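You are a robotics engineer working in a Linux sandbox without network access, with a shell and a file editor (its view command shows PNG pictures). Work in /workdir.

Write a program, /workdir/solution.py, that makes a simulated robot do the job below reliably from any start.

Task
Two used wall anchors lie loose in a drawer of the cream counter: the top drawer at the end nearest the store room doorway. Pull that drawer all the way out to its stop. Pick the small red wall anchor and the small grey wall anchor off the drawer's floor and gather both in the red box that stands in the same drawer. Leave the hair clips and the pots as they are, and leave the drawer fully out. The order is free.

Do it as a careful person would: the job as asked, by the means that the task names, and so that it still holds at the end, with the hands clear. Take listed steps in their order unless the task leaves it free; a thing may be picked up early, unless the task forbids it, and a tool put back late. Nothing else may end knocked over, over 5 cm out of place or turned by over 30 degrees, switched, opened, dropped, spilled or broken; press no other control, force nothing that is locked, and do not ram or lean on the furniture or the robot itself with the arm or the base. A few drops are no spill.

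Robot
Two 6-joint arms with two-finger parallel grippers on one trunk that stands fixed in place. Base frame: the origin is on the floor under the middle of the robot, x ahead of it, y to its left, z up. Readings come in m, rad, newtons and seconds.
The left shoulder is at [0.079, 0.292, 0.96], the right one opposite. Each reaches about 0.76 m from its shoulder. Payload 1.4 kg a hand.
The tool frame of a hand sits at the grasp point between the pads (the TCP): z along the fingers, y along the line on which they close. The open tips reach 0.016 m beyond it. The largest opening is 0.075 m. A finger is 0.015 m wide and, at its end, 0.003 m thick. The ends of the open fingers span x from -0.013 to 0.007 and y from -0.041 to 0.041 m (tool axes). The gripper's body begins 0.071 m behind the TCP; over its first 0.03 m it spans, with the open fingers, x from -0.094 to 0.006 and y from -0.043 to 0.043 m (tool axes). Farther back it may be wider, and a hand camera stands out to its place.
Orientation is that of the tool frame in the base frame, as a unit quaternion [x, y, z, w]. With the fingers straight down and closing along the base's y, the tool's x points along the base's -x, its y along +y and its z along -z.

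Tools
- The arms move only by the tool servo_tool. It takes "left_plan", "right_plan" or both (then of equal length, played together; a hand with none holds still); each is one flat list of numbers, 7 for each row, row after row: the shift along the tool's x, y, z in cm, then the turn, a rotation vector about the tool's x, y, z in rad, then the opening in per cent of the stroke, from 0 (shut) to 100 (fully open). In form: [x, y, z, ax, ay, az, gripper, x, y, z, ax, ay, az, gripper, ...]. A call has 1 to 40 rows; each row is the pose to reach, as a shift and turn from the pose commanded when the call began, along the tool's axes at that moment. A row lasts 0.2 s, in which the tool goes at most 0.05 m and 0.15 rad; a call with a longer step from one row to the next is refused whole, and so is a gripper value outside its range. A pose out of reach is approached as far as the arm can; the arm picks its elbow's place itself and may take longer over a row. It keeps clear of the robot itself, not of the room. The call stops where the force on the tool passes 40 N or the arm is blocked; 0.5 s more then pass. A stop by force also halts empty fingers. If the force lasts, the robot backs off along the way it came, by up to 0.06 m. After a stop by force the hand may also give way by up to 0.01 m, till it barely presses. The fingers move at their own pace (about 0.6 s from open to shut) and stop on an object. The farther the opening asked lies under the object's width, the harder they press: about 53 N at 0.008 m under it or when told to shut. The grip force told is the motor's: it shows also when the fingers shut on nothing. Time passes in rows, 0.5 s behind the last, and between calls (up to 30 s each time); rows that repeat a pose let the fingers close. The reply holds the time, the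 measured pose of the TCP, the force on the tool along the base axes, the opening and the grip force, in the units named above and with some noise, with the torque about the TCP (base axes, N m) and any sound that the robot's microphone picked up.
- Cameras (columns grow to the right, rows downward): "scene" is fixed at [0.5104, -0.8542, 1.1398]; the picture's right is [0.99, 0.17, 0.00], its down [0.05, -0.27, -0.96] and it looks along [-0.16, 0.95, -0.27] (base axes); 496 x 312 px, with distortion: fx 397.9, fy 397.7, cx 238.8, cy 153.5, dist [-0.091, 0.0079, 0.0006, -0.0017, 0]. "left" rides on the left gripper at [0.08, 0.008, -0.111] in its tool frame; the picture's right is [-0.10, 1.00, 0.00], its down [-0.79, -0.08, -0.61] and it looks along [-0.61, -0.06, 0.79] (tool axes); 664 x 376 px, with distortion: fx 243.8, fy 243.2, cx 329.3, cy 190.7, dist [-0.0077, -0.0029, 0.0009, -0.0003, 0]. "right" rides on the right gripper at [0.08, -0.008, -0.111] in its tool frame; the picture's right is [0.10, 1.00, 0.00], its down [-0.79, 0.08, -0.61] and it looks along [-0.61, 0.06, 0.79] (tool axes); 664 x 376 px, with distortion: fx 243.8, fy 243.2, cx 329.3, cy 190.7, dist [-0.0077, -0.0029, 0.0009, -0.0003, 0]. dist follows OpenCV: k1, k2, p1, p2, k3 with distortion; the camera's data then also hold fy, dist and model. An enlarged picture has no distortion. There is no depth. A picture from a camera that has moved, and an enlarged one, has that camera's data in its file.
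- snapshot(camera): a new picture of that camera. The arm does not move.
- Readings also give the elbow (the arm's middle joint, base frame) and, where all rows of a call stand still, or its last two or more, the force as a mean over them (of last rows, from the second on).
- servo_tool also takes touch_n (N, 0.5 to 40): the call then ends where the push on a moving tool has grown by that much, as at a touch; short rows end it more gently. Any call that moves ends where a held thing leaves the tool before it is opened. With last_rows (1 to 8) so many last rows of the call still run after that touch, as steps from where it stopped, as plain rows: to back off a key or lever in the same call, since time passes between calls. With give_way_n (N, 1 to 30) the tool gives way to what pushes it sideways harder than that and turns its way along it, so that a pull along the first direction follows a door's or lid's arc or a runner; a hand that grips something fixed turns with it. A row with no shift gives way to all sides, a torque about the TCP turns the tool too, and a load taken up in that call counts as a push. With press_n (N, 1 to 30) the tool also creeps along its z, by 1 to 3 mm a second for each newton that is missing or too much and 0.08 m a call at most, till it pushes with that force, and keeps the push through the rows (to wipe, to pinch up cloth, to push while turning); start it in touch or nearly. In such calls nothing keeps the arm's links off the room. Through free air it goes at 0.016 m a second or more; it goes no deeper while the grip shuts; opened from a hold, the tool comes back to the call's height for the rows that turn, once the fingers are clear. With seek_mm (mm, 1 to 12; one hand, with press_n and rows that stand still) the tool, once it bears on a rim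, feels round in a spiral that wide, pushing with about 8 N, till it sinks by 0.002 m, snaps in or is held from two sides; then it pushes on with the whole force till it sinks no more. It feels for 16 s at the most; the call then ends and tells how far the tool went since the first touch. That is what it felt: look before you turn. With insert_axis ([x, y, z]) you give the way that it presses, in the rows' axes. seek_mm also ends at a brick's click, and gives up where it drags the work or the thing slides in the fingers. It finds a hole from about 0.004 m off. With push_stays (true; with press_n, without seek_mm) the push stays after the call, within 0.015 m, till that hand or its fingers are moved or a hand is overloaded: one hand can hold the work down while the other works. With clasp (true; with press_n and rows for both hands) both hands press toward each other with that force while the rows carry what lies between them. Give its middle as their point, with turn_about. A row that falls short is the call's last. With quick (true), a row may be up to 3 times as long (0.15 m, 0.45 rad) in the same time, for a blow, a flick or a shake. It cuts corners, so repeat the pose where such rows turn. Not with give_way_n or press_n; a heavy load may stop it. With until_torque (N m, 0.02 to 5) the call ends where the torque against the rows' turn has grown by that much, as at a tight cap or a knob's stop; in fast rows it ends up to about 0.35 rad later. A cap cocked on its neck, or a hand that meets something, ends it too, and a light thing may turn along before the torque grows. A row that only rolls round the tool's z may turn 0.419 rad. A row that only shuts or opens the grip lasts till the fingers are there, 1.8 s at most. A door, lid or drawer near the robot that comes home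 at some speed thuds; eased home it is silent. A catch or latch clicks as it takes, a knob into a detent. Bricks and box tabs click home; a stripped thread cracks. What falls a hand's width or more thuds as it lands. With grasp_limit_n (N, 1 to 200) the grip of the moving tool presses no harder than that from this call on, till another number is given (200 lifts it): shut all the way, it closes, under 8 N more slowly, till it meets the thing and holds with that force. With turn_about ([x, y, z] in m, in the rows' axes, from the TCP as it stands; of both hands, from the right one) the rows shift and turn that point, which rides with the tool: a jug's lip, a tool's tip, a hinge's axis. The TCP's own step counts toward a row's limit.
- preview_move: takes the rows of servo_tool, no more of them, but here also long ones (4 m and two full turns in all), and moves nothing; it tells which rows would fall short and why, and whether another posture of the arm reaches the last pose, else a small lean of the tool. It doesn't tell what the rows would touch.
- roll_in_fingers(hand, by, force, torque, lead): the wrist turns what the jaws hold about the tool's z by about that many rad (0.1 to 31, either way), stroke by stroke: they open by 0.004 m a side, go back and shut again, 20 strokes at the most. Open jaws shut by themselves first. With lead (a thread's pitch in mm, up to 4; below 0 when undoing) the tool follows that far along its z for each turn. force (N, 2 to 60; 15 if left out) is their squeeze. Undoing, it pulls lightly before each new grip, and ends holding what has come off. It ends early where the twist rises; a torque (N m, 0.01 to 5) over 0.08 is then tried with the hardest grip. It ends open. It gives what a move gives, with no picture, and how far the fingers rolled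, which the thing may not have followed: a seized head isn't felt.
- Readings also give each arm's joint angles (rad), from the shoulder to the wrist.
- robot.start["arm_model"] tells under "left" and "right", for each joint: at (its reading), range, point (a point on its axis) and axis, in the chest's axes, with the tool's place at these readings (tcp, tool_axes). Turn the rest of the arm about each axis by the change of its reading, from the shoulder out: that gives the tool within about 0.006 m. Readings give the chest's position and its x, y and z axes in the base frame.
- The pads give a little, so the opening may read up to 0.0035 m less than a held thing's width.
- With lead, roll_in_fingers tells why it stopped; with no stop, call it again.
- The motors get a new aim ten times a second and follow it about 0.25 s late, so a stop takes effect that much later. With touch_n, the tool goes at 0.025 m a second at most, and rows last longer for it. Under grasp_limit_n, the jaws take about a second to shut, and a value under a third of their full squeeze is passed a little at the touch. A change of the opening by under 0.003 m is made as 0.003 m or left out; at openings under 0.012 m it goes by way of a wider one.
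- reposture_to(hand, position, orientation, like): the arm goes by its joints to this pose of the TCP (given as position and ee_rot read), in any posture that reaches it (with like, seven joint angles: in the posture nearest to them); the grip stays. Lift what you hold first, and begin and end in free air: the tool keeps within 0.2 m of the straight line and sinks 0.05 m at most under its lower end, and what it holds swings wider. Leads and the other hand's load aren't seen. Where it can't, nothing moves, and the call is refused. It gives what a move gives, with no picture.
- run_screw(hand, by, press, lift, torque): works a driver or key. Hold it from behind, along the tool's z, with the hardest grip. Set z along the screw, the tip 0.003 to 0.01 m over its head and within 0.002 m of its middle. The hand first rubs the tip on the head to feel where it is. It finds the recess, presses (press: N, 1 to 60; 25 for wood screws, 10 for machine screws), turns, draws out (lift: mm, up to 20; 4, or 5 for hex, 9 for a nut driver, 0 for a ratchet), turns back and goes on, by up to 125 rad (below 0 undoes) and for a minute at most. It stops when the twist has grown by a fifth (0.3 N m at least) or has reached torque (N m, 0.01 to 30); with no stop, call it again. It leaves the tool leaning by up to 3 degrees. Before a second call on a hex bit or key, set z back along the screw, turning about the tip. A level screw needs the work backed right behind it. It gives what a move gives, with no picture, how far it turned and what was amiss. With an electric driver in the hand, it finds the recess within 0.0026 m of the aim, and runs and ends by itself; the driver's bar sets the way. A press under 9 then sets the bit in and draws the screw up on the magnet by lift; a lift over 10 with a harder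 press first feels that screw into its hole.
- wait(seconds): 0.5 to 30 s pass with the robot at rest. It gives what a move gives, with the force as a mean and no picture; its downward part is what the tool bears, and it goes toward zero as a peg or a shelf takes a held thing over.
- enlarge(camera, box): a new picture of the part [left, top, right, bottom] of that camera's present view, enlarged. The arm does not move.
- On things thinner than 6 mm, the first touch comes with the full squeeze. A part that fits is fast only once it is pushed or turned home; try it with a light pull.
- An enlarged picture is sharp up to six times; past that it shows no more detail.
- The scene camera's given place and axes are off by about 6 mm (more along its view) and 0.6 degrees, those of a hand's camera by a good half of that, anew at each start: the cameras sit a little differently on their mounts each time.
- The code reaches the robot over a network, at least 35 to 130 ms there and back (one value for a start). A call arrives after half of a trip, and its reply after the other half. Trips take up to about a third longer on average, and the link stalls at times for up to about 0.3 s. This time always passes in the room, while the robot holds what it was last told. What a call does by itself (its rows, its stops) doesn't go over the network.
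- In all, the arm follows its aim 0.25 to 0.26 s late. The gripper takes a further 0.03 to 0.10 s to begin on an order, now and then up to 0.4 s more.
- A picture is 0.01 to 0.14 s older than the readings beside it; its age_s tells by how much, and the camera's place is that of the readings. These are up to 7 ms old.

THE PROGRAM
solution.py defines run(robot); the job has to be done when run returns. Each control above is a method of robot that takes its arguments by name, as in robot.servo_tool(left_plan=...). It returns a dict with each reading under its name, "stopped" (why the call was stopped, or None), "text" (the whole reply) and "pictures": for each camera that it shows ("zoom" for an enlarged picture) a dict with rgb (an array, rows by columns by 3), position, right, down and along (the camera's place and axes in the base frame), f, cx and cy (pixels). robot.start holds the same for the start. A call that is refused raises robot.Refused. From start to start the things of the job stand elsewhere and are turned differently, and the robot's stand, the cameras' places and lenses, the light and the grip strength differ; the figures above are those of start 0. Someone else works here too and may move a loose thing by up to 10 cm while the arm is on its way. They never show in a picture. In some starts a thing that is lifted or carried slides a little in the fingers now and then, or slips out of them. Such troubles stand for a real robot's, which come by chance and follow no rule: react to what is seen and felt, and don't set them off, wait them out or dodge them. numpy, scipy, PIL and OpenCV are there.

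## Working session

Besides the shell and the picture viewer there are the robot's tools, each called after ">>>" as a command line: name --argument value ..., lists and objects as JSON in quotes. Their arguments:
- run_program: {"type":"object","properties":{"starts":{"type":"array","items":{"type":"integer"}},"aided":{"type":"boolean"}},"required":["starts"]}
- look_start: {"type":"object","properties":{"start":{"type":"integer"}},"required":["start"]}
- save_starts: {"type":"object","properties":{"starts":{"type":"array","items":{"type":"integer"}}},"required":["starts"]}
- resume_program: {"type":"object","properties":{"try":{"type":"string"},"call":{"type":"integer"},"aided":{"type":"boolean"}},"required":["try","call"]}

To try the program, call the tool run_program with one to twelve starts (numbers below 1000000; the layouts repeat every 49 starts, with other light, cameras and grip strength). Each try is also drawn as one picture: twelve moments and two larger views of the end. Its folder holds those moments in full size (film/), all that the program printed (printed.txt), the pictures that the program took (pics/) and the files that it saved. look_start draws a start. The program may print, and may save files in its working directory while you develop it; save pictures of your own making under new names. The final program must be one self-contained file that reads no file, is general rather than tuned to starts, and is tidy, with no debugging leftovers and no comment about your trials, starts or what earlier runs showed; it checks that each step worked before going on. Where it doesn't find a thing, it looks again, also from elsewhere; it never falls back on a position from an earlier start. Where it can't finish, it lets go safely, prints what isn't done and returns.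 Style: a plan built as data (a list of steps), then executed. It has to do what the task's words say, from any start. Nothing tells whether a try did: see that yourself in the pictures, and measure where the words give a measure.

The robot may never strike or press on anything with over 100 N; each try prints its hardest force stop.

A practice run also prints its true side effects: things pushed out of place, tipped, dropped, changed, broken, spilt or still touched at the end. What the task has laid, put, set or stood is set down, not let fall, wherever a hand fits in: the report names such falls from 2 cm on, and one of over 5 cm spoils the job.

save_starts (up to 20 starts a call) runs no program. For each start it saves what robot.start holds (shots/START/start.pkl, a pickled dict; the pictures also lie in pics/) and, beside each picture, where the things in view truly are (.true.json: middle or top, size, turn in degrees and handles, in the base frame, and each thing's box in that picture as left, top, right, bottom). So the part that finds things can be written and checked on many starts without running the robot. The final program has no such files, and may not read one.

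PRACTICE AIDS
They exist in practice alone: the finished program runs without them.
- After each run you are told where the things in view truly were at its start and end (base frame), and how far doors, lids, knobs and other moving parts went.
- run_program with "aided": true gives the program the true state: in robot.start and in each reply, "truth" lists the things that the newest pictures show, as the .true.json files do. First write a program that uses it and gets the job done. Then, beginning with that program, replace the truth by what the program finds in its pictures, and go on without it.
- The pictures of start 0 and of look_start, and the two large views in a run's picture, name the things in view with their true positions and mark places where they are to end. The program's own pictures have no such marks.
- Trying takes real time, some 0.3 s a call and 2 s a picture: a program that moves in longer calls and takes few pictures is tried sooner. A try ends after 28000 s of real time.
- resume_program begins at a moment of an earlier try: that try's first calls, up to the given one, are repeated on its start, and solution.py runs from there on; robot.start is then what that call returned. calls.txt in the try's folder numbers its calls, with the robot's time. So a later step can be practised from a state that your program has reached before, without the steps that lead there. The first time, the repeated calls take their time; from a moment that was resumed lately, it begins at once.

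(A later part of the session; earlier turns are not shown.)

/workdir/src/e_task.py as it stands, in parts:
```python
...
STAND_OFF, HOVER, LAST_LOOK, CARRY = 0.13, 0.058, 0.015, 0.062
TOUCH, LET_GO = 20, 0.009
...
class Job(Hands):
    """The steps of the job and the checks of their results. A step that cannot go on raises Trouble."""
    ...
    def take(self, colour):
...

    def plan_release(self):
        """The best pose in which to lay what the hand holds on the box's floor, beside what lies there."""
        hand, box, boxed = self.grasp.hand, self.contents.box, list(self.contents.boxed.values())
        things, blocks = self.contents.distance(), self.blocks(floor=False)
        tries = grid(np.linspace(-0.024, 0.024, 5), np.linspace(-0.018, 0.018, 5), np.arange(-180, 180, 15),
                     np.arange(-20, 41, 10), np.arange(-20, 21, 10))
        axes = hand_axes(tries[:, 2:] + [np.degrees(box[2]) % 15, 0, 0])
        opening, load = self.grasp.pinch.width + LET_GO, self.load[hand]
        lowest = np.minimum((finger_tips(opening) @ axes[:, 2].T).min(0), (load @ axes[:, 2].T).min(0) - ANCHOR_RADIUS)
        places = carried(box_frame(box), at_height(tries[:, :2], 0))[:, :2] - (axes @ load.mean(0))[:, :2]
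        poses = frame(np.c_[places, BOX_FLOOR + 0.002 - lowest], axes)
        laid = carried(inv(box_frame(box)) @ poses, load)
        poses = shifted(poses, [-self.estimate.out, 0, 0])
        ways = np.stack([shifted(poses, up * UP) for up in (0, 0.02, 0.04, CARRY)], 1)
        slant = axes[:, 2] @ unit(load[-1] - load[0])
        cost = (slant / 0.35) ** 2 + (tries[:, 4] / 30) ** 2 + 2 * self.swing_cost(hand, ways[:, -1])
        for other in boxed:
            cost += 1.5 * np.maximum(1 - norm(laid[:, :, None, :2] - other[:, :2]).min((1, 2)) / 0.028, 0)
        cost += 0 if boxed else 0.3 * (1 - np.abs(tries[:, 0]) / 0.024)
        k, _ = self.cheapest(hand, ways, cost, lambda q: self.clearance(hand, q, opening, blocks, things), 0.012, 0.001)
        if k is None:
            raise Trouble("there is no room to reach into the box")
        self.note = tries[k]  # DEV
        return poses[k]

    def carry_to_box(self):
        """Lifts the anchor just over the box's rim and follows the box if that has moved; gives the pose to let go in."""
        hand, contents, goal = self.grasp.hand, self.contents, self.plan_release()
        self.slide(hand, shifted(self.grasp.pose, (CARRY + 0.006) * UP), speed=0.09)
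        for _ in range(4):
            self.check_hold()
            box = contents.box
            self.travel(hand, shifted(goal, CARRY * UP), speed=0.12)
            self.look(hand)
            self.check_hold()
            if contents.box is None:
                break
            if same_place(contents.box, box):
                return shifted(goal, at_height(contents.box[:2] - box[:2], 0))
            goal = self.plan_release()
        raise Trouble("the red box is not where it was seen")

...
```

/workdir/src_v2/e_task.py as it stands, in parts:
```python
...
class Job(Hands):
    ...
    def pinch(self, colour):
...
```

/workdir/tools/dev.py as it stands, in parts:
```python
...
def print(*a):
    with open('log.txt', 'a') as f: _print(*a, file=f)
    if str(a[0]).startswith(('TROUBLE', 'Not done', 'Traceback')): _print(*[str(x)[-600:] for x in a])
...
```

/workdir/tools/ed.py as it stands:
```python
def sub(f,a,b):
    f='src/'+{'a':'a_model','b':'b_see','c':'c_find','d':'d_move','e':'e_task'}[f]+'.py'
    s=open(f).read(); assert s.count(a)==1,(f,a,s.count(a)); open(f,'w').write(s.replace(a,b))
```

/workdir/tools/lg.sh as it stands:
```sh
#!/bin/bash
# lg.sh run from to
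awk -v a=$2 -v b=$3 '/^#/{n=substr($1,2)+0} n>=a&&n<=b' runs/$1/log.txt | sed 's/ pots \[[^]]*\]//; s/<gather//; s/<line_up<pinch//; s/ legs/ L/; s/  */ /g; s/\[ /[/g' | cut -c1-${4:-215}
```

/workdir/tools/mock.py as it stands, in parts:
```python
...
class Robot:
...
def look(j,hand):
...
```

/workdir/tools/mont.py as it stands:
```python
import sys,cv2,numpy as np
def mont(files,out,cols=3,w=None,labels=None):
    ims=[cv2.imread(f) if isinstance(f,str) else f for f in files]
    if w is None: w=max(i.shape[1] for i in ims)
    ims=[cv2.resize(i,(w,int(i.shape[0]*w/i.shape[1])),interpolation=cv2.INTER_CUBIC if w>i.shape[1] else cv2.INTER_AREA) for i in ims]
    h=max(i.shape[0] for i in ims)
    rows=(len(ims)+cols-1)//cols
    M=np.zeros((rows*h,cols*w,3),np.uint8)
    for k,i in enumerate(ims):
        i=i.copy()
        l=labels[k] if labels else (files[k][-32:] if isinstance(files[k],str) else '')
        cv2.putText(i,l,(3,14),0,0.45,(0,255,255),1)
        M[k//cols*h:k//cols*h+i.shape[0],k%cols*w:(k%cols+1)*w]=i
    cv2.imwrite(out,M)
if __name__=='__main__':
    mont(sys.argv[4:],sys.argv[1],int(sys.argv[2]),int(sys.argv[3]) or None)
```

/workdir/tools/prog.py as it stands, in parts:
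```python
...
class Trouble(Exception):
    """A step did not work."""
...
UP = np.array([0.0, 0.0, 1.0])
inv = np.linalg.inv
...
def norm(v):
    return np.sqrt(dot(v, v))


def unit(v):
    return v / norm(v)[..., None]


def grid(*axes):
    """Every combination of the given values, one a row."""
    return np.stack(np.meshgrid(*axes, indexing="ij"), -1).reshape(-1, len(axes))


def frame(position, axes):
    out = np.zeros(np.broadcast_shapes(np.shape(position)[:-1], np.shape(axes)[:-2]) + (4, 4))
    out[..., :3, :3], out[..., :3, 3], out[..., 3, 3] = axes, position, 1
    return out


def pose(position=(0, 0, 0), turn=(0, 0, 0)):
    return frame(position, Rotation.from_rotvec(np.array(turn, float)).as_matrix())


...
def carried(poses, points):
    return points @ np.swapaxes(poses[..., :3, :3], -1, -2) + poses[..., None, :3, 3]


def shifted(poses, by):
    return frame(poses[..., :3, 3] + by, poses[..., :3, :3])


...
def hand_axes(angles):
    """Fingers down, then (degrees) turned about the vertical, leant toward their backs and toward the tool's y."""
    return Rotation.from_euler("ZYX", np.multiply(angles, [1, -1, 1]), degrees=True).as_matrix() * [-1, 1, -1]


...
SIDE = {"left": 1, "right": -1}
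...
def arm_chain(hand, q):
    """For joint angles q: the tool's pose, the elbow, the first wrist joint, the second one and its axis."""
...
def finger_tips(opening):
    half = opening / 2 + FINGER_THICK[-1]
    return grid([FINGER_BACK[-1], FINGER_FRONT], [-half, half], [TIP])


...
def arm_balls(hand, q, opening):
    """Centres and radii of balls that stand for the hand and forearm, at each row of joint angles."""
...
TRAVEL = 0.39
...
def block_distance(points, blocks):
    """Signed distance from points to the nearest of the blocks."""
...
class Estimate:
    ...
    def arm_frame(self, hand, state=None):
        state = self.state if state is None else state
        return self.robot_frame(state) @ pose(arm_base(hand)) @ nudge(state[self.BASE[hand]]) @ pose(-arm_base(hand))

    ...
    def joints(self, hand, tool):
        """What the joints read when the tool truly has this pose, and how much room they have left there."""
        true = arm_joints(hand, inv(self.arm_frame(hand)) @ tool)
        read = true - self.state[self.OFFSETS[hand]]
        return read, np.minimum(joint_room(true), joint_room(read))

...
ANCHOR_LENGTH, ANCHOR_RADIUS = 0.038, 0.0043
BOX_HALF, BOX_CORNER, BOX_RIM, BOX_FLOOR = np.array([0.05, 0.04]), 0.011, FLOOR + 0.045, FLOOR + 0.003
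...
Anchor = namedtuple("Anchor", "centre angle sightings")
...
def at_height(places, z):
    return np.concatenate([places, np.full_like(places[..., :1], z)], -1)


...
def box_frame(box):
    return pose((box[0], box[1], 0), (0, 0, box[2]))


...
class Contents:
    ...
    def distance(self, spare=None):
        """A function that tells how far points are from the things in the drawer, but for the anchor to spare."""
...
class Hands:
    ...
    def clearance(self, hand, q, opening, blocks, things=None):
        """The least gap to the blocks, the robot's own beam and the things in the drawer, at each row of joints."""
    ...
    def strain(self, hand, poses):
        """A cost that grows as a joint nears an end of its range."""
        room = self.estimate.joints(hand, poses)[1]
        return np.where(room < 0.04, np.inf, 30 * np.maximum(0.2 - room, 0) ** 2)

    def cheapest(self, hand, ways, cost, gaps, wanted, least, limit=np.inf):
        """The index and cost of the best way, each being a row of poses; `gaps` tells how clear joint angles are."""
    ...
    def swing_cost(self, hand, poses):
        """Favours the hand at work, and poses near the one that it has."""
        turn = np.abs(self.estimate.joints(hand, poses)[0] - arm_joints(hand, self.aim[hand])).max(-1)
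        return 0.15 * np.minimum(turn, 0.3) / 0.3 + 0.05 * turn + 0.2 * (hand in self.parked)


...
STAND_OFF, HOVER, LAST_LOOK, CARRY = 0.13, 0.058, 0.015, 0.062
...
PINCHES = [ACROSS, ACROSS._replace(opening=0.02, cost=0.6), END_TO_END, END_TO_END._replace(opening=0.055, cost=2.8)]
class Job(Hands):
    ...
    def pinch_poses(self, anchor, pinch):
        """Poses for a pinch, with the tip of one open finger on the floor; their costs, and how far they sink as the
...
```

```bash
cd /workdir && python3 - <<'E'
import sys;sys.path.insert(0,'tools')
from ed import sub
s=open('src/e_task.py').read()
a=s.index('    def plan_release(self):'); b=s.index('    def carry_to_box(self):')
s=s[:a]+'''    def plan_release(self):
        """The best pose in which to lay what the hand holds on the box's floor, beside what lies there. Only where
        the hand does not fit that deep does it stay a little higher."""
        hand, box, boxed = self.grasp.hand, self.contents.box, list(self.contents.boxed.values())
        things, blocks = self.contents.distance(), self.blocks(floor=False)
        opening, load = self.grasp.pinch.width + LET_GO, self.load[hand]
        tries = grid(np.linspace(-0.024, 0.024, 5), np.linspace(-0.018, 0.018, 5), np.arange(-180, 180, 15),
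                     np.arange(-20, 41, 10), np.arange(-20, 21, 10))
        axes = hand_axes(tries[:, 2:] + [np.degrees(box[2]) % 15, 0, 0])
        places = carried(box_frame(box), at_height(tries[:, :2], 0))[:, :2] - (axes @ load.mean(0))[:, :2]
        laid = carried(inv(box_frame(box)) @ frame(at_height(places, 0), axes), load)[..., :2]
        cost = (axes[:, 2] @ unit(load[-1] - load[0]) / 0.35) ** 2 + (tries[:, 4] / 30) ** 2
        cost += 0 if boxed else 0.3 * (1 - np.abs(tries[:, 0]) / 0.024)
        for other in boxed:
            cost += 1.5 * np.maximum(1 - norm(laid[:, :, None] - other[:, :2]).min((1, 2)) / 0.028, 0)
        tips, under = (finger_tips(opening) @ axes[:, 2].T).min(0), (load @ axes[:, 2].T).min(0) - ANCHOR_RADIUS
        best, limit = None, np.inf
        for above, extra in (0.002, 0), (0.009, 0.3), (0.015, 1), (0.03, 5):
            if extra < limit:
                heights = BOX_FLOOR + np.maximum(0.002 - tips, above - under)
                poses = frame(np.c_[places - [self.estimate.out, 0], heights], axes)
                ways = np.stack([shifted(poses, up * UP) for up in (0, 0.02, 0.04, CARRY)], 1)
                k, limit = self.cheapest(hand, ways, cost + extra + 2 * self.swing_cost(hand, ways[:, -1]),
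                                         lambda q: self.clearance(hand, q, opening, blocks, things), 0.012, 0.001, limit)
                best = best if k is None else poses[k]
                self.note = self.note if k is None else np.r_[tries[k], 1000 * above, limit]  # DEV
        if best is None:
            raise Trouble("there is no room to reach into the box")
        return best

'''+s[b:]
open('src/e_task.py','w').write(s)
E
tools/build.sh tools/dev.py; cat > tools/t26.py <<'E'
from mock import *
for seed in range(int(sys.argv[1]),int(sys.argv[2])):
    R=Robot(seed);R.out=TRAVEL
    if seed==0: R.stand=np.array([.595,.05,0]);R.C=inv(pose((*R.stand[:2],0)));R.box=np.array([.122,-.131,np.radians(105)])
    R.anch={'grey':Anchor(np.array([.268,-.202]),np.radians(3),3)}
    j=Job(R);j.look('left');j.look('right');j.parked={'left'}
    try:
        j.take('grey');t=time.time();P=j.plan_release();h=j.grasp.hand
        print(R.stand,R.box*[1000,1000,57.3],j.note*[1000,1000,1,1,1,1,1],'gap',1000*j.clearance(h,j.estimate.joints(h,P)[0],j.grasp.pinch.width+LET_GO,j.blocks(False),j.contents.distance()),'%.1fs'%(time.time()-t))
    except Trouble as e: print(e)
E
python3 tools/t26.py 0 10
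```

```text
  grasp [ 268. -202.] 3 right [85. -5.  0.] 3.000000000000001 0.064 cost 4.14 5.4s
[0.6 0.1 0. ] [ 122. -131.  105.] [-24.    0.  105.   20.    0.   15.    3.5] gap 1.944046039076983 11.9s
  grasp [ 268. -202.] 3 right [85. -5.  0.] 3.000000000000001 0.064 cost 4.14 4.9s
[0.6 0.1 0. ] [ 163.1 -140.   170.8] [ 0. 18. 75. 10.  0.  2.  1.] gap 7.95270883610068 3.3s
  grasp [ 268. -202.] 3 right [85. -5.  0.] 3.000000000000001 0.064 cost 4.15 4.2s
[0.6 0.  0. ] [ 137.6 -116.5   16.5] [  0.  -18.  105.   10.    0.    2.    1.2] gap 7.15969180069452 4.0s
  grasp [ 268. -202.] 3 right [85. -5.  0.] 3.000000000000001 0.064 cost 4.15 3.9s
[0.6 0.  0. ] [ 135.2 -117.   104.8] [-24.   0.  90.   0.   0.  15.   3.] gap 3.1196880464959693 11.7s
  grasp [ 268. -202.] 3 right [85. -5. -3.] 4.500000000000001 0.064 cost 4.64 4.6s
[0.6 0.1 0. ] [ 145.9 -110.8   14.6] [  0.  -18.   90.   10.    0.    9.    1.1] gap 9.764783556744309 3.6s
  grasp [ 268. -202.] 3 right [85. -5. -3.] 4.500000000000001 0.064 cost 4.64 4.9s
[0.6 0.1 0. ] [ 157.5 -127.    51.4] [  0. -18. 135.  10.   0.   2.   1.] gap 8.136798686719965 2.8s
  grasp [ 268. -202.] 3 right [85. -5.  0.] 3.000000000000001 0.064 cost 4.14 5.4s
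[0.6 0.1 0. ] [ 139.4 -132.1   67.4] [  0.    0.  135.   20.   10.    2.    2.4] gap 3.970552760706115 10.8s
  grasp [ 268. -202.] 3 right [85. -5.  0.] 3.000000000000001 0.064 cost 4.15 4.5s
[0.6 0.1 0. ] [ 161.  -117.9   40.5] [  0.  -18.  120.   10.    0.    2.    1.1] gap 7.668557255964929 3.4s
  grasp [ 268. -202.] 3 right [85.  0.  0.] 3.000000000000001 0.064 cost 5.34 4.5s
[0.6 0.  0. ] [ 164.5 -133.8  141.9] [ 0.  18.  45.  10.   0.   2.   1.1] gap 7.641201489085702 3.7s
  grasp [ 268. -202.] 3 right [85. -5.  0.] 3.000000000000001 0.064 cost 4.14 5.9s
[0.6 0.1 0. ] [ 137.2 -123.9  140. ] [-12.   9.  60.  10. -10.   2.   2.] gap 4.976540186952672 7.7s
```

>>> run_program --starts '[7,13,14,16,17,18,19,21]' --aided true

```text
start 7: the program ran to its end; ended at 244 s after 72 calls; force stops 0; side effects: none; picture: runs/014_start7/film.png
truly, at the start (base frame, m): grooming counter far right top drawer middle [0.809, 0.05, 0.729], slid to 0.0 (shut 0.0, open 0.39); hair brush middle [0.71, 0.262, 0.895], turned -88.0 degrees
truly, at the end (base frame, m): grooming counter far right top drawer middle [0.42, 0.05, 0.729], slid to 0.3892 (shut 0.0, open 0.39); wall anchor middle [0.315, -0.094, 0.703], turned 100.0 degrees; spent battery box middle [0.329, -0.078, 0.719], turned 105.0 degrees; wall anchor middle [0.323, -0.068, 0.703], turned -176.0 degrees
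truly, parts that move: grooming counter far right top drawer slides from 0 (shut) to 390 (open) mm: 0 at the start, 0 to 390 on the way, 389.2 at the end; grooming counter far right second drawer slides from 0 (shut) to 390 (open) mm: 0 at the start, 0 to 0 on the way, 0 at the end; pink toothbrush button slides from 0 (shut) to 3 (open) mm: -0 at the start, -0 to -0 on the way, -0 at the end

start 13: the program ran to its end; ended at 201 s after 52 calls; force stops 0; side effects: none; picture: runs/014_start13/film.png
truly, at the start (base frame, m): grooming counter far right top drawer middle [0.809, 0.05, 0.729], slid to 0.0 (shut 0.0, open 0.39)
truly, at the end (base frame, m): grooming counter far right top drawer middle [0.419, 0.05, 0.729], slid to 0.3899 (shut 0.0, open 0.39); wall anchor middle [0.432, -0.084, 0.703], turned -79.0 degrees; spent battery box middle [0.445, -0.096, 0.719], turned 104.0 degrees; wall anchor middle [0.537, -0.152, 0.7], turned 18.0 degrees
truly, parts that move: grooming counter far right top drawer slides from 0 (shut) to 390 (open) mm: 0 at the start, 0 to 390 on the way, 389.9 at the end; grooming counter far right second drawer slides from 0 (shut) to 390 (open) mm: 0 at the start, 0 to 0 on the way, 0 at the end; pink toothbrush button slides from 0 (shut) to 3 (open) mm: -0 at the start, -0 to -0 on the way, -0 at the end; hair dryer switch slides from 0 (shut) to 28 (open) mm: -0 at the start, -0 to -0 on the way, -0 at the end; blue toothbrush button slides from 0 (shut) to 3 (open) mm: -0 at the start, -0 to -0 on the way, -0 at the end
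TROUBLE put the grey anchor in the box - there is no room to take the anchor
TROUBLE put the grey anchor in the box - there is no room to take the anchor
TROUBLE put the grey anchor in the box - there is no room to take the anchor
TROUBLE put the grey anchor in the box - there is no room to take the anchor
TROUBLE put the grey anchor in the box - there is no room to take the anchor
TROUBLE put the grey anchor in the box - there is no room to take the anchor
TROUBLE put the grey anchor in the box - there is no room to take the anchor
TROUBLE put the grey anchor in the box - there is no room to take the anchor
TROUBLE put the grey anchor in the box - there is no room to take the anchor
TROUBLE put the grey anchor in the box - there is no room to take the anchor
Not done: put the grey anchor in the box (there is no room to take the anchor)

start 14: the program ran to its end; ended at 255 s after 81 calls; force stops 0; side effects: none; picture: runs/014_start14/film.png
truly, at the start (base frame, m): grooming counter far right top drawer middle [0.859, 0.05, 0.729], slid to 0.0 (shut 0.0, open 0.39)
truly, at the end (base frame, m): grooming counter far right top drawer middle [0.469, 0.05, 0.729], slid to 0.39 (shut 0.0, open 0.39); wall anchor middle [0.384, -0.071, 0.703], turned -96.0 degrees; spent battery box middle [0.383, -0.057, 0.719], turned -91.0 degrees; wall anchor middle [0.383, -0.023, 0.703], turned 11.0 degrees
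truly, parts that move: grooming counter far right top drawer slides from 0 (shut) to 390 (open) mm: 0 at the start, 0 to 390 on the way, 390 at the end; grooming counter far right second drawer slides from 0 (shut) to 390 (open) mm: 0 at the start, 0 to 0 on the way, 0 at the end; pink toothbrush button slides from 0 (shut) to 3 (open) mm: -0 at the start, -0 to -0 on the way, -0 at the end; blue toothbrush button slides from 0 (shut) to 3 (open) mm: -0 at the start, -0 to -0 on the way, -0 at the end

start 16: the program ran to its end; ended at 222 s after 75 calls; force stops 1, the hardest at 40 N; side effects: none; picture: runs/014_start16/film.png
truly, at the start (base frame, m): grooming counter far right top drawer middle [0.859, 0.05, 0.729], slid to 0.0 (shut 0.0, open 0.39)
truly, at the end (base frame, m): grooming counter far right top drawer middle [0.47, 0.05, 0.729], slid to 0.3897 (shut 0.0, open 0.39); wall anchor middle [0.426, -0.024, 0.703], turned -91.0 degrees; spent battery box middle [0.444, -0.028, 0.719], turned -3.0 degrees; wall anchor middle [0.441, -0.03, 0.703], turned 88.0 degrees; hair clip middle [0.433, 0.213, 0.699], turned -90.0 degrees
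truly, parts that move: grooming counter far right top drawer slides from 0 (shut) to 390 (open) mm: 0 at the start, 0 to 390 on the way, 389.7 at the end; grooming counter far right second drawer slides from 0 (shut) to 390 (open) mm: 0 at the start, 0 to 0 on the way, 0 at the end; pink toothbrush button slides from 0 (shut) to 3 (open) mm: -0 at the start, -0 to -0 on the way, -0 at the end

start 17: the program ran to its end; ended at 232 s after 73 calls; force stops 0; side effects: none; picture: runs/014_start17/film.png
truly, at the start (base frame, m): grooming counter far right top drawer middle [0.809, 0.05, 0.729], slid to 0.0 (shut 0.0, open 0.39); hair brush middle [0.71, 0.262, 0.895], turned -88.0 degrees
truly, at the end (base frame, m): grooming counter far right top drawer middle [0.42, 0.05, 0.729], slid to 0.3896 (shut 0.0, open 0.39); wall anchor middle [0.374, -0.093, 0.703], turned -89.0 degrees; spent battery box middle [0.361, -0.094, 0.719], turned -178.0 degrees; wall anchor middle [0.349, -0.099, 0.703], turned -88.0 degrees
truly, parts that move: grooming counter far right top drawer slides from 0 (shut) to 390 (open) mm: 0 at the start, 0 to 390 on the way, 389.6 at the end; grooming counter far right second drawer slides from 0 (shut) to 390 (open) mm: 0 at the start, 0 to 0 on the way, 0 at the end; pink toothbrush button slides from 0 (shut) to 3 (open) mm: -0 at the start, -0 to -0 on the way, -0 at the end; blue toothbrush button slides from 0 (shut) to 3 (open) mm: -0 at the start, -0 to -0 on the way, -0 at the end

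start 18: the program ran to its end; ended at 242 s after 77 calls; force stops 0; side effects: none; picture: runs/014_start18/film.png
truly, at the start (base frame, m): grooming counter far right top drawer middle [0.809, 0.0, 0.729], slid to 0.0 (shut 0.0, open 0.39); hair brush middle [0.71, 0.212, 0.895], turned -88.0 degrees
truly, at the end (base frame, m): grooming counter far right top drawer middle [0.42, 0.0, 0.729], slid to 0.3891 (shut 0.0, open 0.39); wall anchor middle [0.419, -0.154, 0.703], turned 168.0 degrees; spent battery box middle [0.434, -0.151, 0.719], turned -15.0 degrees; wall anchor middle [0.458, -0.165, 0.703], turned 70.0 degrees
truly, parts that move: grooming counter far right top drawer slides from 0 (shut) to 390 (open) mm: 0 at the start, 0 to 390 on the way, 389.1 at the end; grooming counter far right second drawer slides from 0 (shut) to 390 (open) mm: 0 at the start, 0 to 0 on the way, 0 at the end; pink toothbrush button slides from 0 (shut) to 3 (open) mm: -0 at the start, -0 to -0 on the way, -0 at the end

start 19: the program ran to its end; ended at 214 s after 71 calls; force stops 0; side effects: none; picture: runs/014_start19/film.png
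truly, at the start (base frame, m): grooming counter far right top drawer middle [0.809, 0.1, 0.729], slid to 0.0 (shut 0.0, open 0.39); hair brush middle [0.71, 0.312, 0.895], turned -88.0 degrees
truly, at the end (base frame, m): grooming counter far right top drawer middle [0.42, 0.1, 0.729], slid to 0.3897 (shut 0.0, open 0.39); wall anchor middle [0.351, 0.007, 0.703], turned 113.0 degrees; spent battery box middle [0.34, 0.0, 0.719], turned -157.0 degrees; wall anchor middle [0.323, -0.002, 0.703], turned -70.0 degrees; hair clip middle [0.343, 0.263, 0.699], turned -90.0 degrees; hair clip middle [0.373, 0.265, 0.699], turned -91.0 degrees; hair clip middle [0.403, 0.265, 0.699], turned -91.0 degrees; hair clip middle [0.342, 0.188, 0.699], turned -87.0 degrees; hair clip middle [0.433, 0.264, 0.699], turned -90.0 degrees; hair clip middle [0.373, 0.187, 0.699], turned -95.0 degrees; hair clip middle [0.462, 0.264, 0.699], turned -91.0 degrees; hair clip middle [0.402, 0.187, 0.699], turned -92.0 degrees
truly, parts that move: grooming counter far right top drawer slides from 0 (shut) to 390 (open) mm: 0 at the start, 0 to 390 on the way, 389.7 at the end; pink toothbrush button slides from 0 (shut) to 3 (open) mm: -0 at the start, -0 to -0 on the way, -0 at the end; grooming counter far right second drawer slides from 0 (shut) to 390 (open) mm: 0 at the start, 0 to 0 on the way, 0 at the end

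start 21: the program ran to its end; ended at 254 s after 81 calls; force stops 0; side effects: none; picture: runs/014_start21/film.png
truly, at the start (base frame, m): grooming counter far right top drawer middle [0.809, 0.05, 0.729], slid to 0.0 (shut 0.0, open 0.39); hair brush middle [0.71, 0.262, 0.895], turned -88.0 degrees
truly, at the end (base frame, m): grooming counter far right top drawer middle [0.419, 0.05, 0.729], slid to 0.3899 (shut 0.0, open 0.39); wall anchor middle [0.36, -0.012, 0.703], turned 90.0 degrees; spent battery box middle [0.365, -0.02, 0.719], turned -84.0 degrees; wall anchor middle [0.376, -0.034, 0.703], turned -80.0 degrees
truly, parts that move: grooming counter far right top drawer slides from 0 (shut) to 390 (open) mm: 0 at the start, 0 to 390 on the way, 389.9 at the end; grooming counter far right second drawer slides from 0 (shut) to 390 (open) mm: 0 at the start, 0 to 0 on the way, 0 at the end; pink toothbrush button slides from 0 (shut) to 3 (open) mm: -0 at the start, -0 to -0 on the way, -0 at the end
```

```bash
cd /workdir; tools/lg.sh 014_start13 18 100 230 | grep "LOOK" | tail -5; echo; tools/lg.sh 014_start16 0 100 230 | grep -B3 -A3 "force\|blocked" | head -30; python3 tools/rp.py runs/014_start13 $(ls runs/014_start13/look* | sed 's/.*look0*//; s/.pkl//' | tail -4)
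```

```text
#33 LOOK l True 76/76 chi2 step [-0.3 -1.5 -0.9] [0.1 0.1 -0.2] out 389.7 box(239 -146 y102) red(324 -55 y57 n4) TRUE out 390.0 w(325 -54 700 y57) s(240 -146 719 y104) w(332 -202 700 y18) 2.3s
#37 LOOK l True 64/67 chi0 step [0.5 0.6 -0.7] [0.1 0.1 0. ] out 389.7 box(239 -146 y102) red(324 -55 y57 n5) TRUE out 390.0 w(325 -54 700 y57) s(240 -146 719 y104) w(332 -202 700 y18) 1.5s
#42 LOOK l True 114/146 chi5 step [0.1 0.1 -0.2] [0.2 0.1 0.7] out 389.3 box(237 -149 y103) grey(331 -206 y13 n1) TRUE out 389.9 w(233 -130 769 y101) s(240 -146 719 y104) w(332 -202 700 y18) 3.0s
#49 LOOK l True 100/128 chi1 step [-0.7 -0.5 0.9] [0. -0. 0.] out 389.2 box(237 -150 y103) grey(330 -207 y15 n2) TRUE out 389.9 w(227 -134 703 y101) s(240 -146 719 y104) w(332 -202 700 y18) 3.2s
#51 LOOK l True 244/254 chi8 step [0.1 1.1 -2.6] [-0.5 -0.4 -0.8] out 390.8 box(239 -147 y103) grey(330 -207 y15 n2) TRUE out 389.9 w(227 -134 703 y101) s(240 -146 719 y104) w(332 -202 700 y18) 3.8s

#57 t171 l settle<close_in<line_up<take L1 at [203.2 -178. 732.5] lag [3. -0.8 8. ] 0.8d F [0.7 0.9 1.3] w 28.3 
#58 LOOK l True 88/106 chi0 step [0.2 0.3 0.4] [-0. 0. 0.1] out 388.8 box(185 -78 y179) grey(206 -186 y164 n6) TRUE out 389.8 s(189 -78 719 y177) w(210 -186 700 y166) 1.5s
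#59 t174 l touch_down<take L1 at [200.4 -178.5 715.1] lag [4.5 -2. 11.7] 1.1d F [-1.8 1.5 3. ] w 28.3 
#60 t175 l take L1 at [202.9 -181.1 718.7] lag [7.1 -4.6 15.2] 2.0d F [4.1 -3.5 -1.4] w 6.3 stopped in row 1 (left hand): the force on the tool passed its limit at 40 N (the readings are from after the stop); the commanded pose is
 RELEASE [12. 0.] [-105. 30. 0. 2. 0.7] z 725.1 0.7s
#61 t179 l carry_to_box L1 at [199.4 -175.4 782.4] lag [0.6 1.9 -2.1] 0.4d F [-0.1 0.4 -2.5] w 6.3 
#62 t184 l travel<carry_to_box L1 at [175.8 -74.9 790.4] lag [3.2 -0.1 3.3] 0.5d F [3.8 -3.2 -1.2] w 6.3 
```

View /workdir/view/a.png

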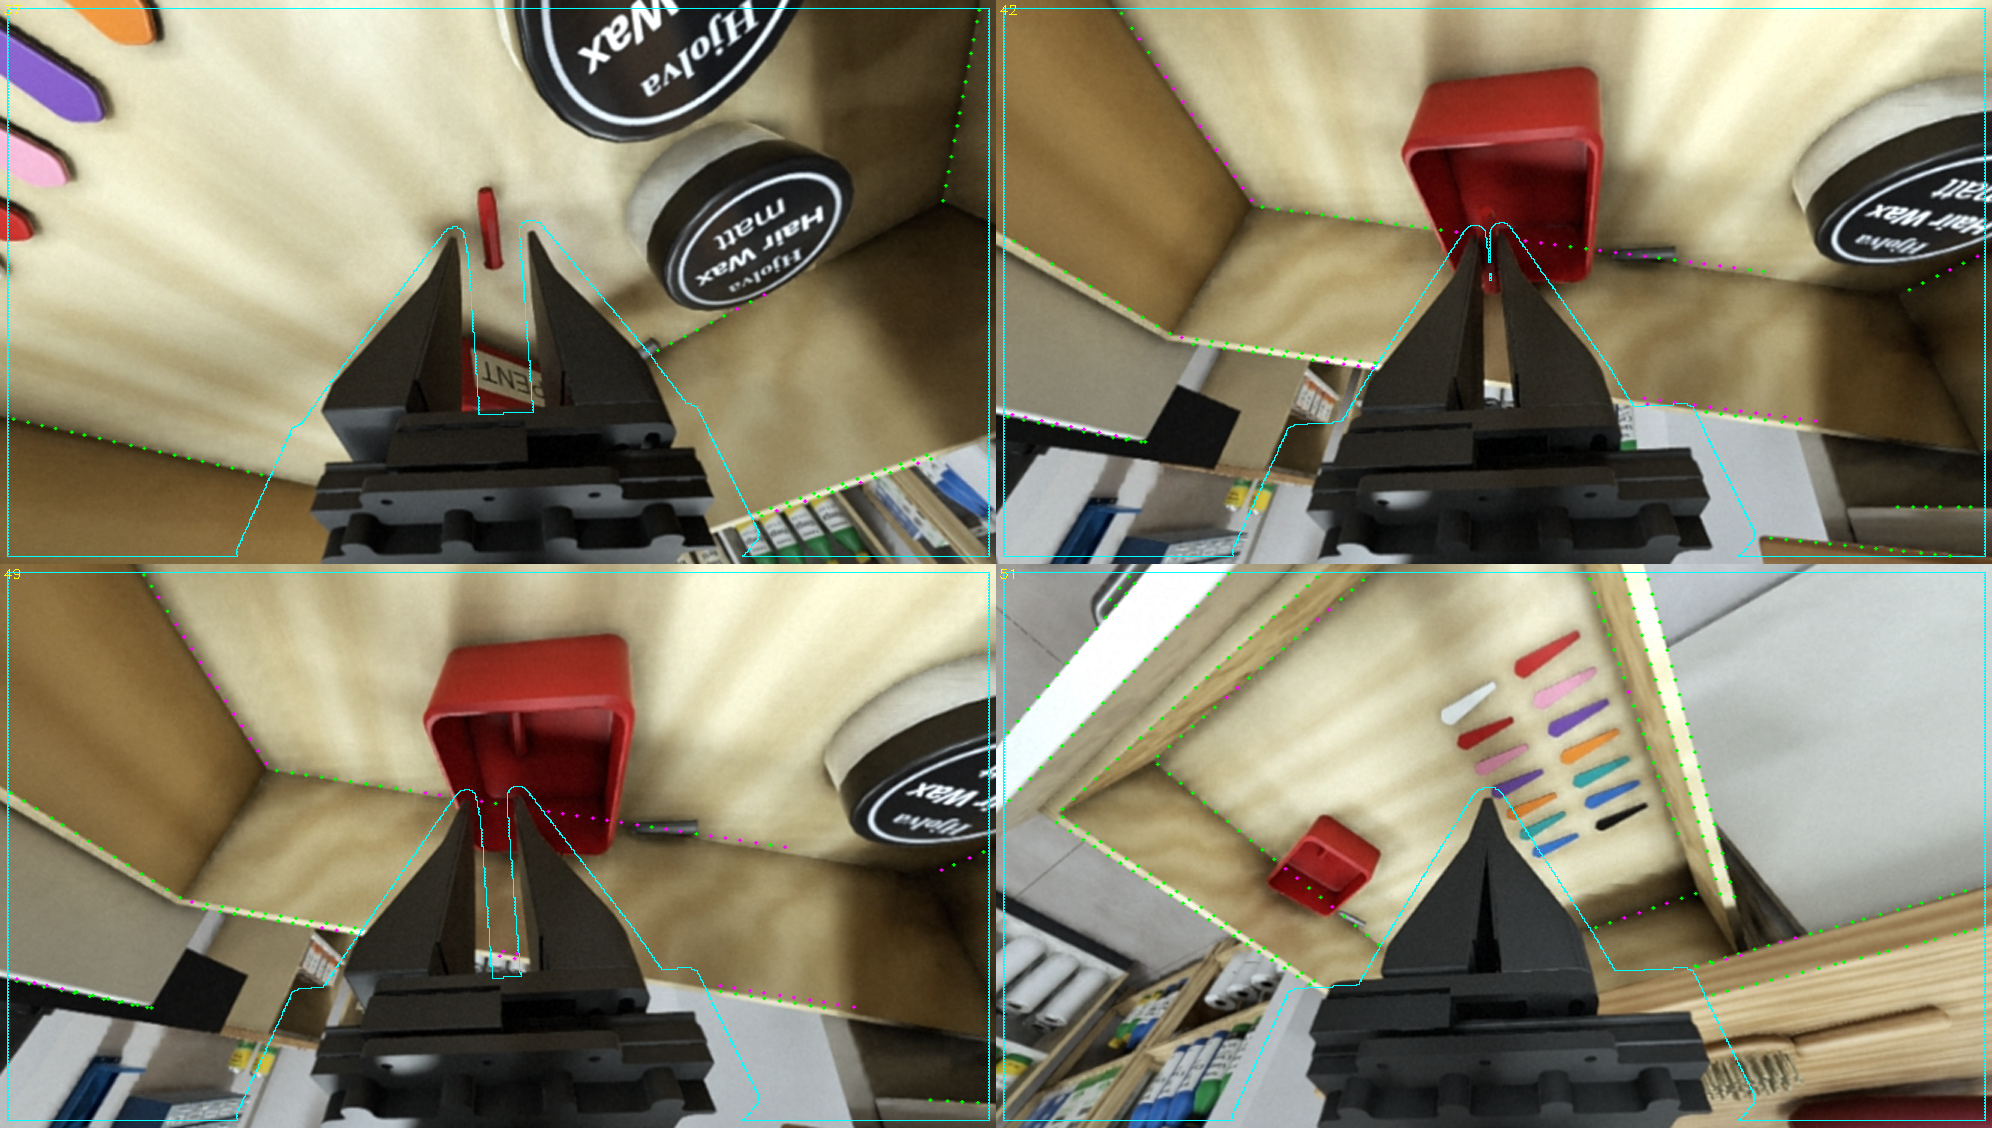

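```bash
cd /workdir && cat > tools/t27.py <<'E'
from mock import *
def setup(stand,box,a):
    R=Robot(0);R.stand=np.array(stand);R.C=inv(pose((*R.stand[:2],0)));R.out=TRAVEL;R.box=np.array([box[0],box[1],np.radians(box[2])])
    R.clutter[:,:270]=False
    R.anch={'grey':Anchor(np.array(a[:2]),np.radians(a[2]),3)}
    j=Job(R);j.look('left');j.look('right');j.parked={'left'};return j
if __name__=='__main__':
  for a in (.332,-.202,18),(.330,-.204,15):
    j=setup([.595,.05,0],(.24,-.146,104),a);an=j.contents.anchors['grey'];things,blocks=j.contents.distance(spare=an),j.blocks(False)
    for pinch,hand in product(PINCHES,SIDE):
        poses,cost,sink=j.pinch_poses(an,pinch);ways=np.stack([shifted(poses,u*UP) for u in (0,.025,HOVER)],1)
        ok=np.flatnonzero(np.isfinite(cost+j.strain(hand,ways).max(1)))
        if not len(ok): print(pinch.opening,hand,'none');continue
        G=np.concatenate([j.clearance(hand,j.estimate.joints(hand,ways[b,0])[0],pinch.opening,blocks,things) for b in np.array_split(ok,1+len(ok)//300)])
        k=ok[G.argmax()];q=j.estimate.joints(hand,ways[k,0])[0];c,r=arm_balls(hand,q,pinch.opening);T=arm_chain(hand,q)[0];P=carried(j.estimate.arm_frame(hand),c)
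        g=np.minimum(things(P+[.39,0,0]),block_distance(P,blocks))-r-.025*norm(c-T[:3,3]);i=g.argmin()
        print(pinch.opening,hand,len(ok),'best gap %.1f'%(G.max()*1000),j.tries[k]*[1,1,1,1000],'cost %.1f'%cost[k],carried(inv(T),c)[i]*1000,(P[i]+[.39,0,0])*1000)
E
python3 tools/t27.py; grep -h "TRUE" runs/01[24]_*/log.txt | grep -o "w([0-9]* -[12][0-9][0-9] 700 y[0-9]*)" | awk -F'[( ]' '$3<-180' | sort | uniq -c | sort -rn | head -20
```

```text
0.028 left 277 best gap -1.9 [-30.  35. -20.  10.] cost 5.3 [  86.    8. -125.] [ 210.3 -113.2  761.7]
0.028 right 4023 best gap -0.6 [-30.  35. -24.  10.] cost 6.2 [ -4. -17.  16.] [ 336.4 -212.5  713.6]
0.02 left 276 best gap 0.6 [-20.  30. -24.   5.] cost 5.0 [ -4. -13.  16.] [ 336.2 -211.4  710.7]
0.02 right 4024 best gap 2.1 [-20.  30. -24.  10.] cost 5.6 [ -4. -13.  16.] [ 340.9 -209.9  710.7]
0.064 left 8 best gap -5.3 [-85.   45.    0.    4.5] cost 4.7 [  1.5 -35.   16. ] [ 300.5 -218.4  699.9]
0.064 right 1000 best gap -3.0 [ 85. -20.   0.   3.] cost 4.3 [-29.   38.3  -9. ] [ 285.9 -173.9  710.9]
0.055 left 8 best gap -5.0 [-85.   45.    0.    4.5] cost 5.3 [  1.5 -30.5  16. ] [ 304.6 -216.6  699.9]
0.055 right 1000 best gap -2.8 [ 90.  -15.    0.    4.5] cost 4.6 [ 7.  30.5 16. ] [ 304.  -214.4  698.8]
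0.028 left 309 best gap -4.0 [-30.  35. -20.  10.] cost 5.3 [-60.9 -31.6 -39. ] [ 349.4 -214.5  790.9]
0.028 right 4078 best gap -2.8 [-30.  35. -24.  10.] cost 6.2 [ -4. -17.  16.] [ 333.8 -214.7  713.6]
0.02 left 311 best gap -1.6 [-20.  30. -24.   5.] cost 5.0 [ -4. -13.  16.] [ 333.7 -213.6  710.7]
0.02 right 4078 best gap -0.3 [-20.  30. -24.  10.] cost 5.6 [ -4. -13.  16.] [ 338.5 -212.3  710.7]
0.064 left 5 best gap -5.5 [-85.  45.   0.   6.] cost 4.3 [ -3.5 -35.6   6. ] [ 296.3 -217.1  710.5]
0.064 right 1013 best gap -4.6 [ 90.  -15.    0.    4.5] cost 4.0 [ 7. 35. 16.] [ 297.  -216.1  698.8]
0.055 left 5 best gap -4.7 [-90.  45.   3.   6.] cost 5.5 [  1.5 -30.5  16. ] [ 301.7 -216.4  699.9]
0.055 right 1013 best gap -3.3 [ 90.  -15.    0.    4.5] cost 4.6 [ 7.  30.5 16. ] [ 301.4 -214.9  698.8]
     15 w(267 -197 700 y5)
     11 w(205 -203 700 y178)
     10 w(210 -186 700 y166)
      9 w(332 -202 700 y18)
      6 w(268 -197 700 y5)
      6 w(266 -184 700 y66)
      5 w(284 -192 700 y175)
      5 w(281 -197 700 y2)
      5 w(274 -198 700 y2)
      2 w(267 -198 700 y6)
      1 w(265 -184 700 y66)
      1 w(206 -203 700 y178)
```

```bash
cd /workdir && tools/lg.sh 014_start16 46 62 230 | grep -v "travel<" | cut -c1-210; grep -h "GRASP" runs/01[234]_*/log.txt | awk '{print}' | sed 's/  */ /g' | cut -c1-90 | sort -t' ' -k1 | awk -F'cost' '$2+0>1.2'
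```

```text
#46 t135 l settle<lower L1 at [176.1 -73.4 736. ] lag [4.3 0.6 6.7] 0.6d F [-0.2 1.1 1. ] w 7.3 
#47 t137 l touch_down<lower L1 at [174. -74.3 718.4] lag [3.5 0.5 7.1] 0.7d F [0.5 -0.2 1.2] w 7.3 
#48 t139 l grip<let_go L1 at [174.1 -74.4 718.3] lag [3.6 0.4 7. ] 0.7d F [1.4 0. 1.3] w 17.5 
#49 t142 l back_off<let_go L1 at [170.6 -71. 780.3] lag [-3.5 3.5 -8.7] 1.6d F [0.4 0.4 -2.7] w 17.5 
#50 LOOK l True 107/153 chi1 step [0.1 -1. -0.6] [0. 0. 0.] out 389.1 box(187 -76 y180) grey(211 -187 y167 n4) TRUE out 389.8 w(174 -73 703 y91) s(189 -78 719 y177) w(210 -186 700 y166) 3.2s
 GRASP left yaw,lean,roll [170. 35. -16.] off 0.0 open 0.028 cost 3.16 z 716.5 3.0s
#52 LOOK l True 156/172 chi2 step [1.6 0.4 -0.5] [0.2 0.4 -0.2] out 388.9 box(187 -76 y180) grey(211 -187 y167 n4) TRUE out 389.8 s(189 -78 719 y177) w(210 -186 700 y166) 2.6s
#54 LOOK l True 108/157 chi5 step [1.6 0.3 2.7] [-0.2 0. -0.3] out 388.8 box(185 -78 y179) grey(210 -186 y166 n5) TRUE out 389.8 s(189 -78 719 y177) w(210 -186 700 y166) 3.8s
#55 t166 l settle<close_in<line_up<take L1 at [202.4 -175.5 769.6] lag [-0.2 2.5 -4.8] 0.5d F [3.4 -2.9 -0.6] w 28.3 
#56 t169 l settle<close_in<line_up<take L1 at [205.5 -178.9 739.6] lag [2.9 -0.9 8.1] 0.8d F [-0.2 0.7 2. ] w 28.3 
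#57 t171 l settle<close_in<line_up<take L1 at [203.2 -178. 732.5] lag [3. -0.8 8. ] 0.8d F [0.7 0.9 1.3] w 28.3 
#58 LOOK l True 88/106 chi0 step [0.2 0.3 0.4] [-0. 0. 0.1] out 388.8 box(185 -78 y179) grey(206 -186 y164 n6) TRUE out 389.8 s(189 -78 719 y177) w(210 -186 700 y166) 1.5s
#59 t174 l touch_down<take L1 at [200.4 -178.5 715.1] lag [4.5 -2. 11.7] 1.1d F [-1.8 1.5 3. ] w 28.3 
#60 t175 l take L1 at [202.9 -181.1 718.7] lag [7.1 -4.6 15.2] 2.0d F [4.1 -3.5 -1.4] w 6.3 stopped in row 1 (left hand): the force on the tool passed its limit at 40 N (the readings are from after the stop); t
 RELEASE [12. 0.] [-105. 30. 0. 2. 0.7] z 725.1 0.7s
#61 t179 l carry_to_box L1 at [199.4 -175.4 782.4] lag [0.6 1.9 -2.1] 0.4d F [-0.1 0.4 -2.5] w 6.3 
 GRASP left yaw,lean,roll [170. 30. -20.] off 0.0 open 0.02 cost 4.47 z 716.4 5.5s
 GRASP left yaw,lean,roll [170. 35. -16.] off 0.0 open 0.028 cost 3.16 z 716.5 3.0s
 GRASP right yaw,lean,roll [ 10. -20. -4.] off 4.999999999999999 open 0.028 cost 1.42 z 71
 GRASP right yaw,lean,roll [ 10. 10. -12.] off 0.0 open 0.028 cost 1.41 z 716.1 1.4s
 GRASP right yaw,lean,roll [-90. -5. 0.] off 1.4999999999999996 open 0.064 cost 4.25 z 712
 GRASP right yaw,lean,roll [-90. -5. 0.] off 3.000000000000001 open 0.056 cost 4.45 z 712.
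 GRASP right yaw,lean,roll [-90. -5. 0.] off 3.000000000000001 open 0.064 cost 3.78 z 712.
 GRASP right yaw,lean,roll [-90. -5. 0.] off 3.000000000000001 open 0.064 cost 4.71 z 712.
 GRASP right yaw,lean,roll [-95. -5. 0.] off 3.000000000000001 open 0.064 cost 3.59 z 712.
 GRASP right yaw,lean,roll [-95. -5. 0.] off 3.000000000000001 open 0.064 cost 3.59 z 712.
 GRASP right yaw,lean,roll [-95. -5. 3.] off 4.500000000000001 open 0.055 cost 6.72 z 713.
 GRASP right yaw,lean,roll [-95. 0. 0.] off 3.000000000000001 open 0.056 cost 3.75 z 712.0
 GRASP right yaw,lean,roll [-95. 0. 0.] off 3.000000000000001 open 0.056 cost 3.84 z 712.0
 GRASP right yaw,lean,roll [10. 0. -4.] off 0.0 open 0.028 cost 1.37 z 713.1 1.8s
 GRASP right yaw,lean,roll [170. 30. -20.] off 0.0 open 0.02 cost 4.58 z 716.4 3.6s
 GRASP right yaw,lean,roll [180. 25. -20.] off 0.0 open 0.028 cost 3.41 z 717.9 3.0s
```

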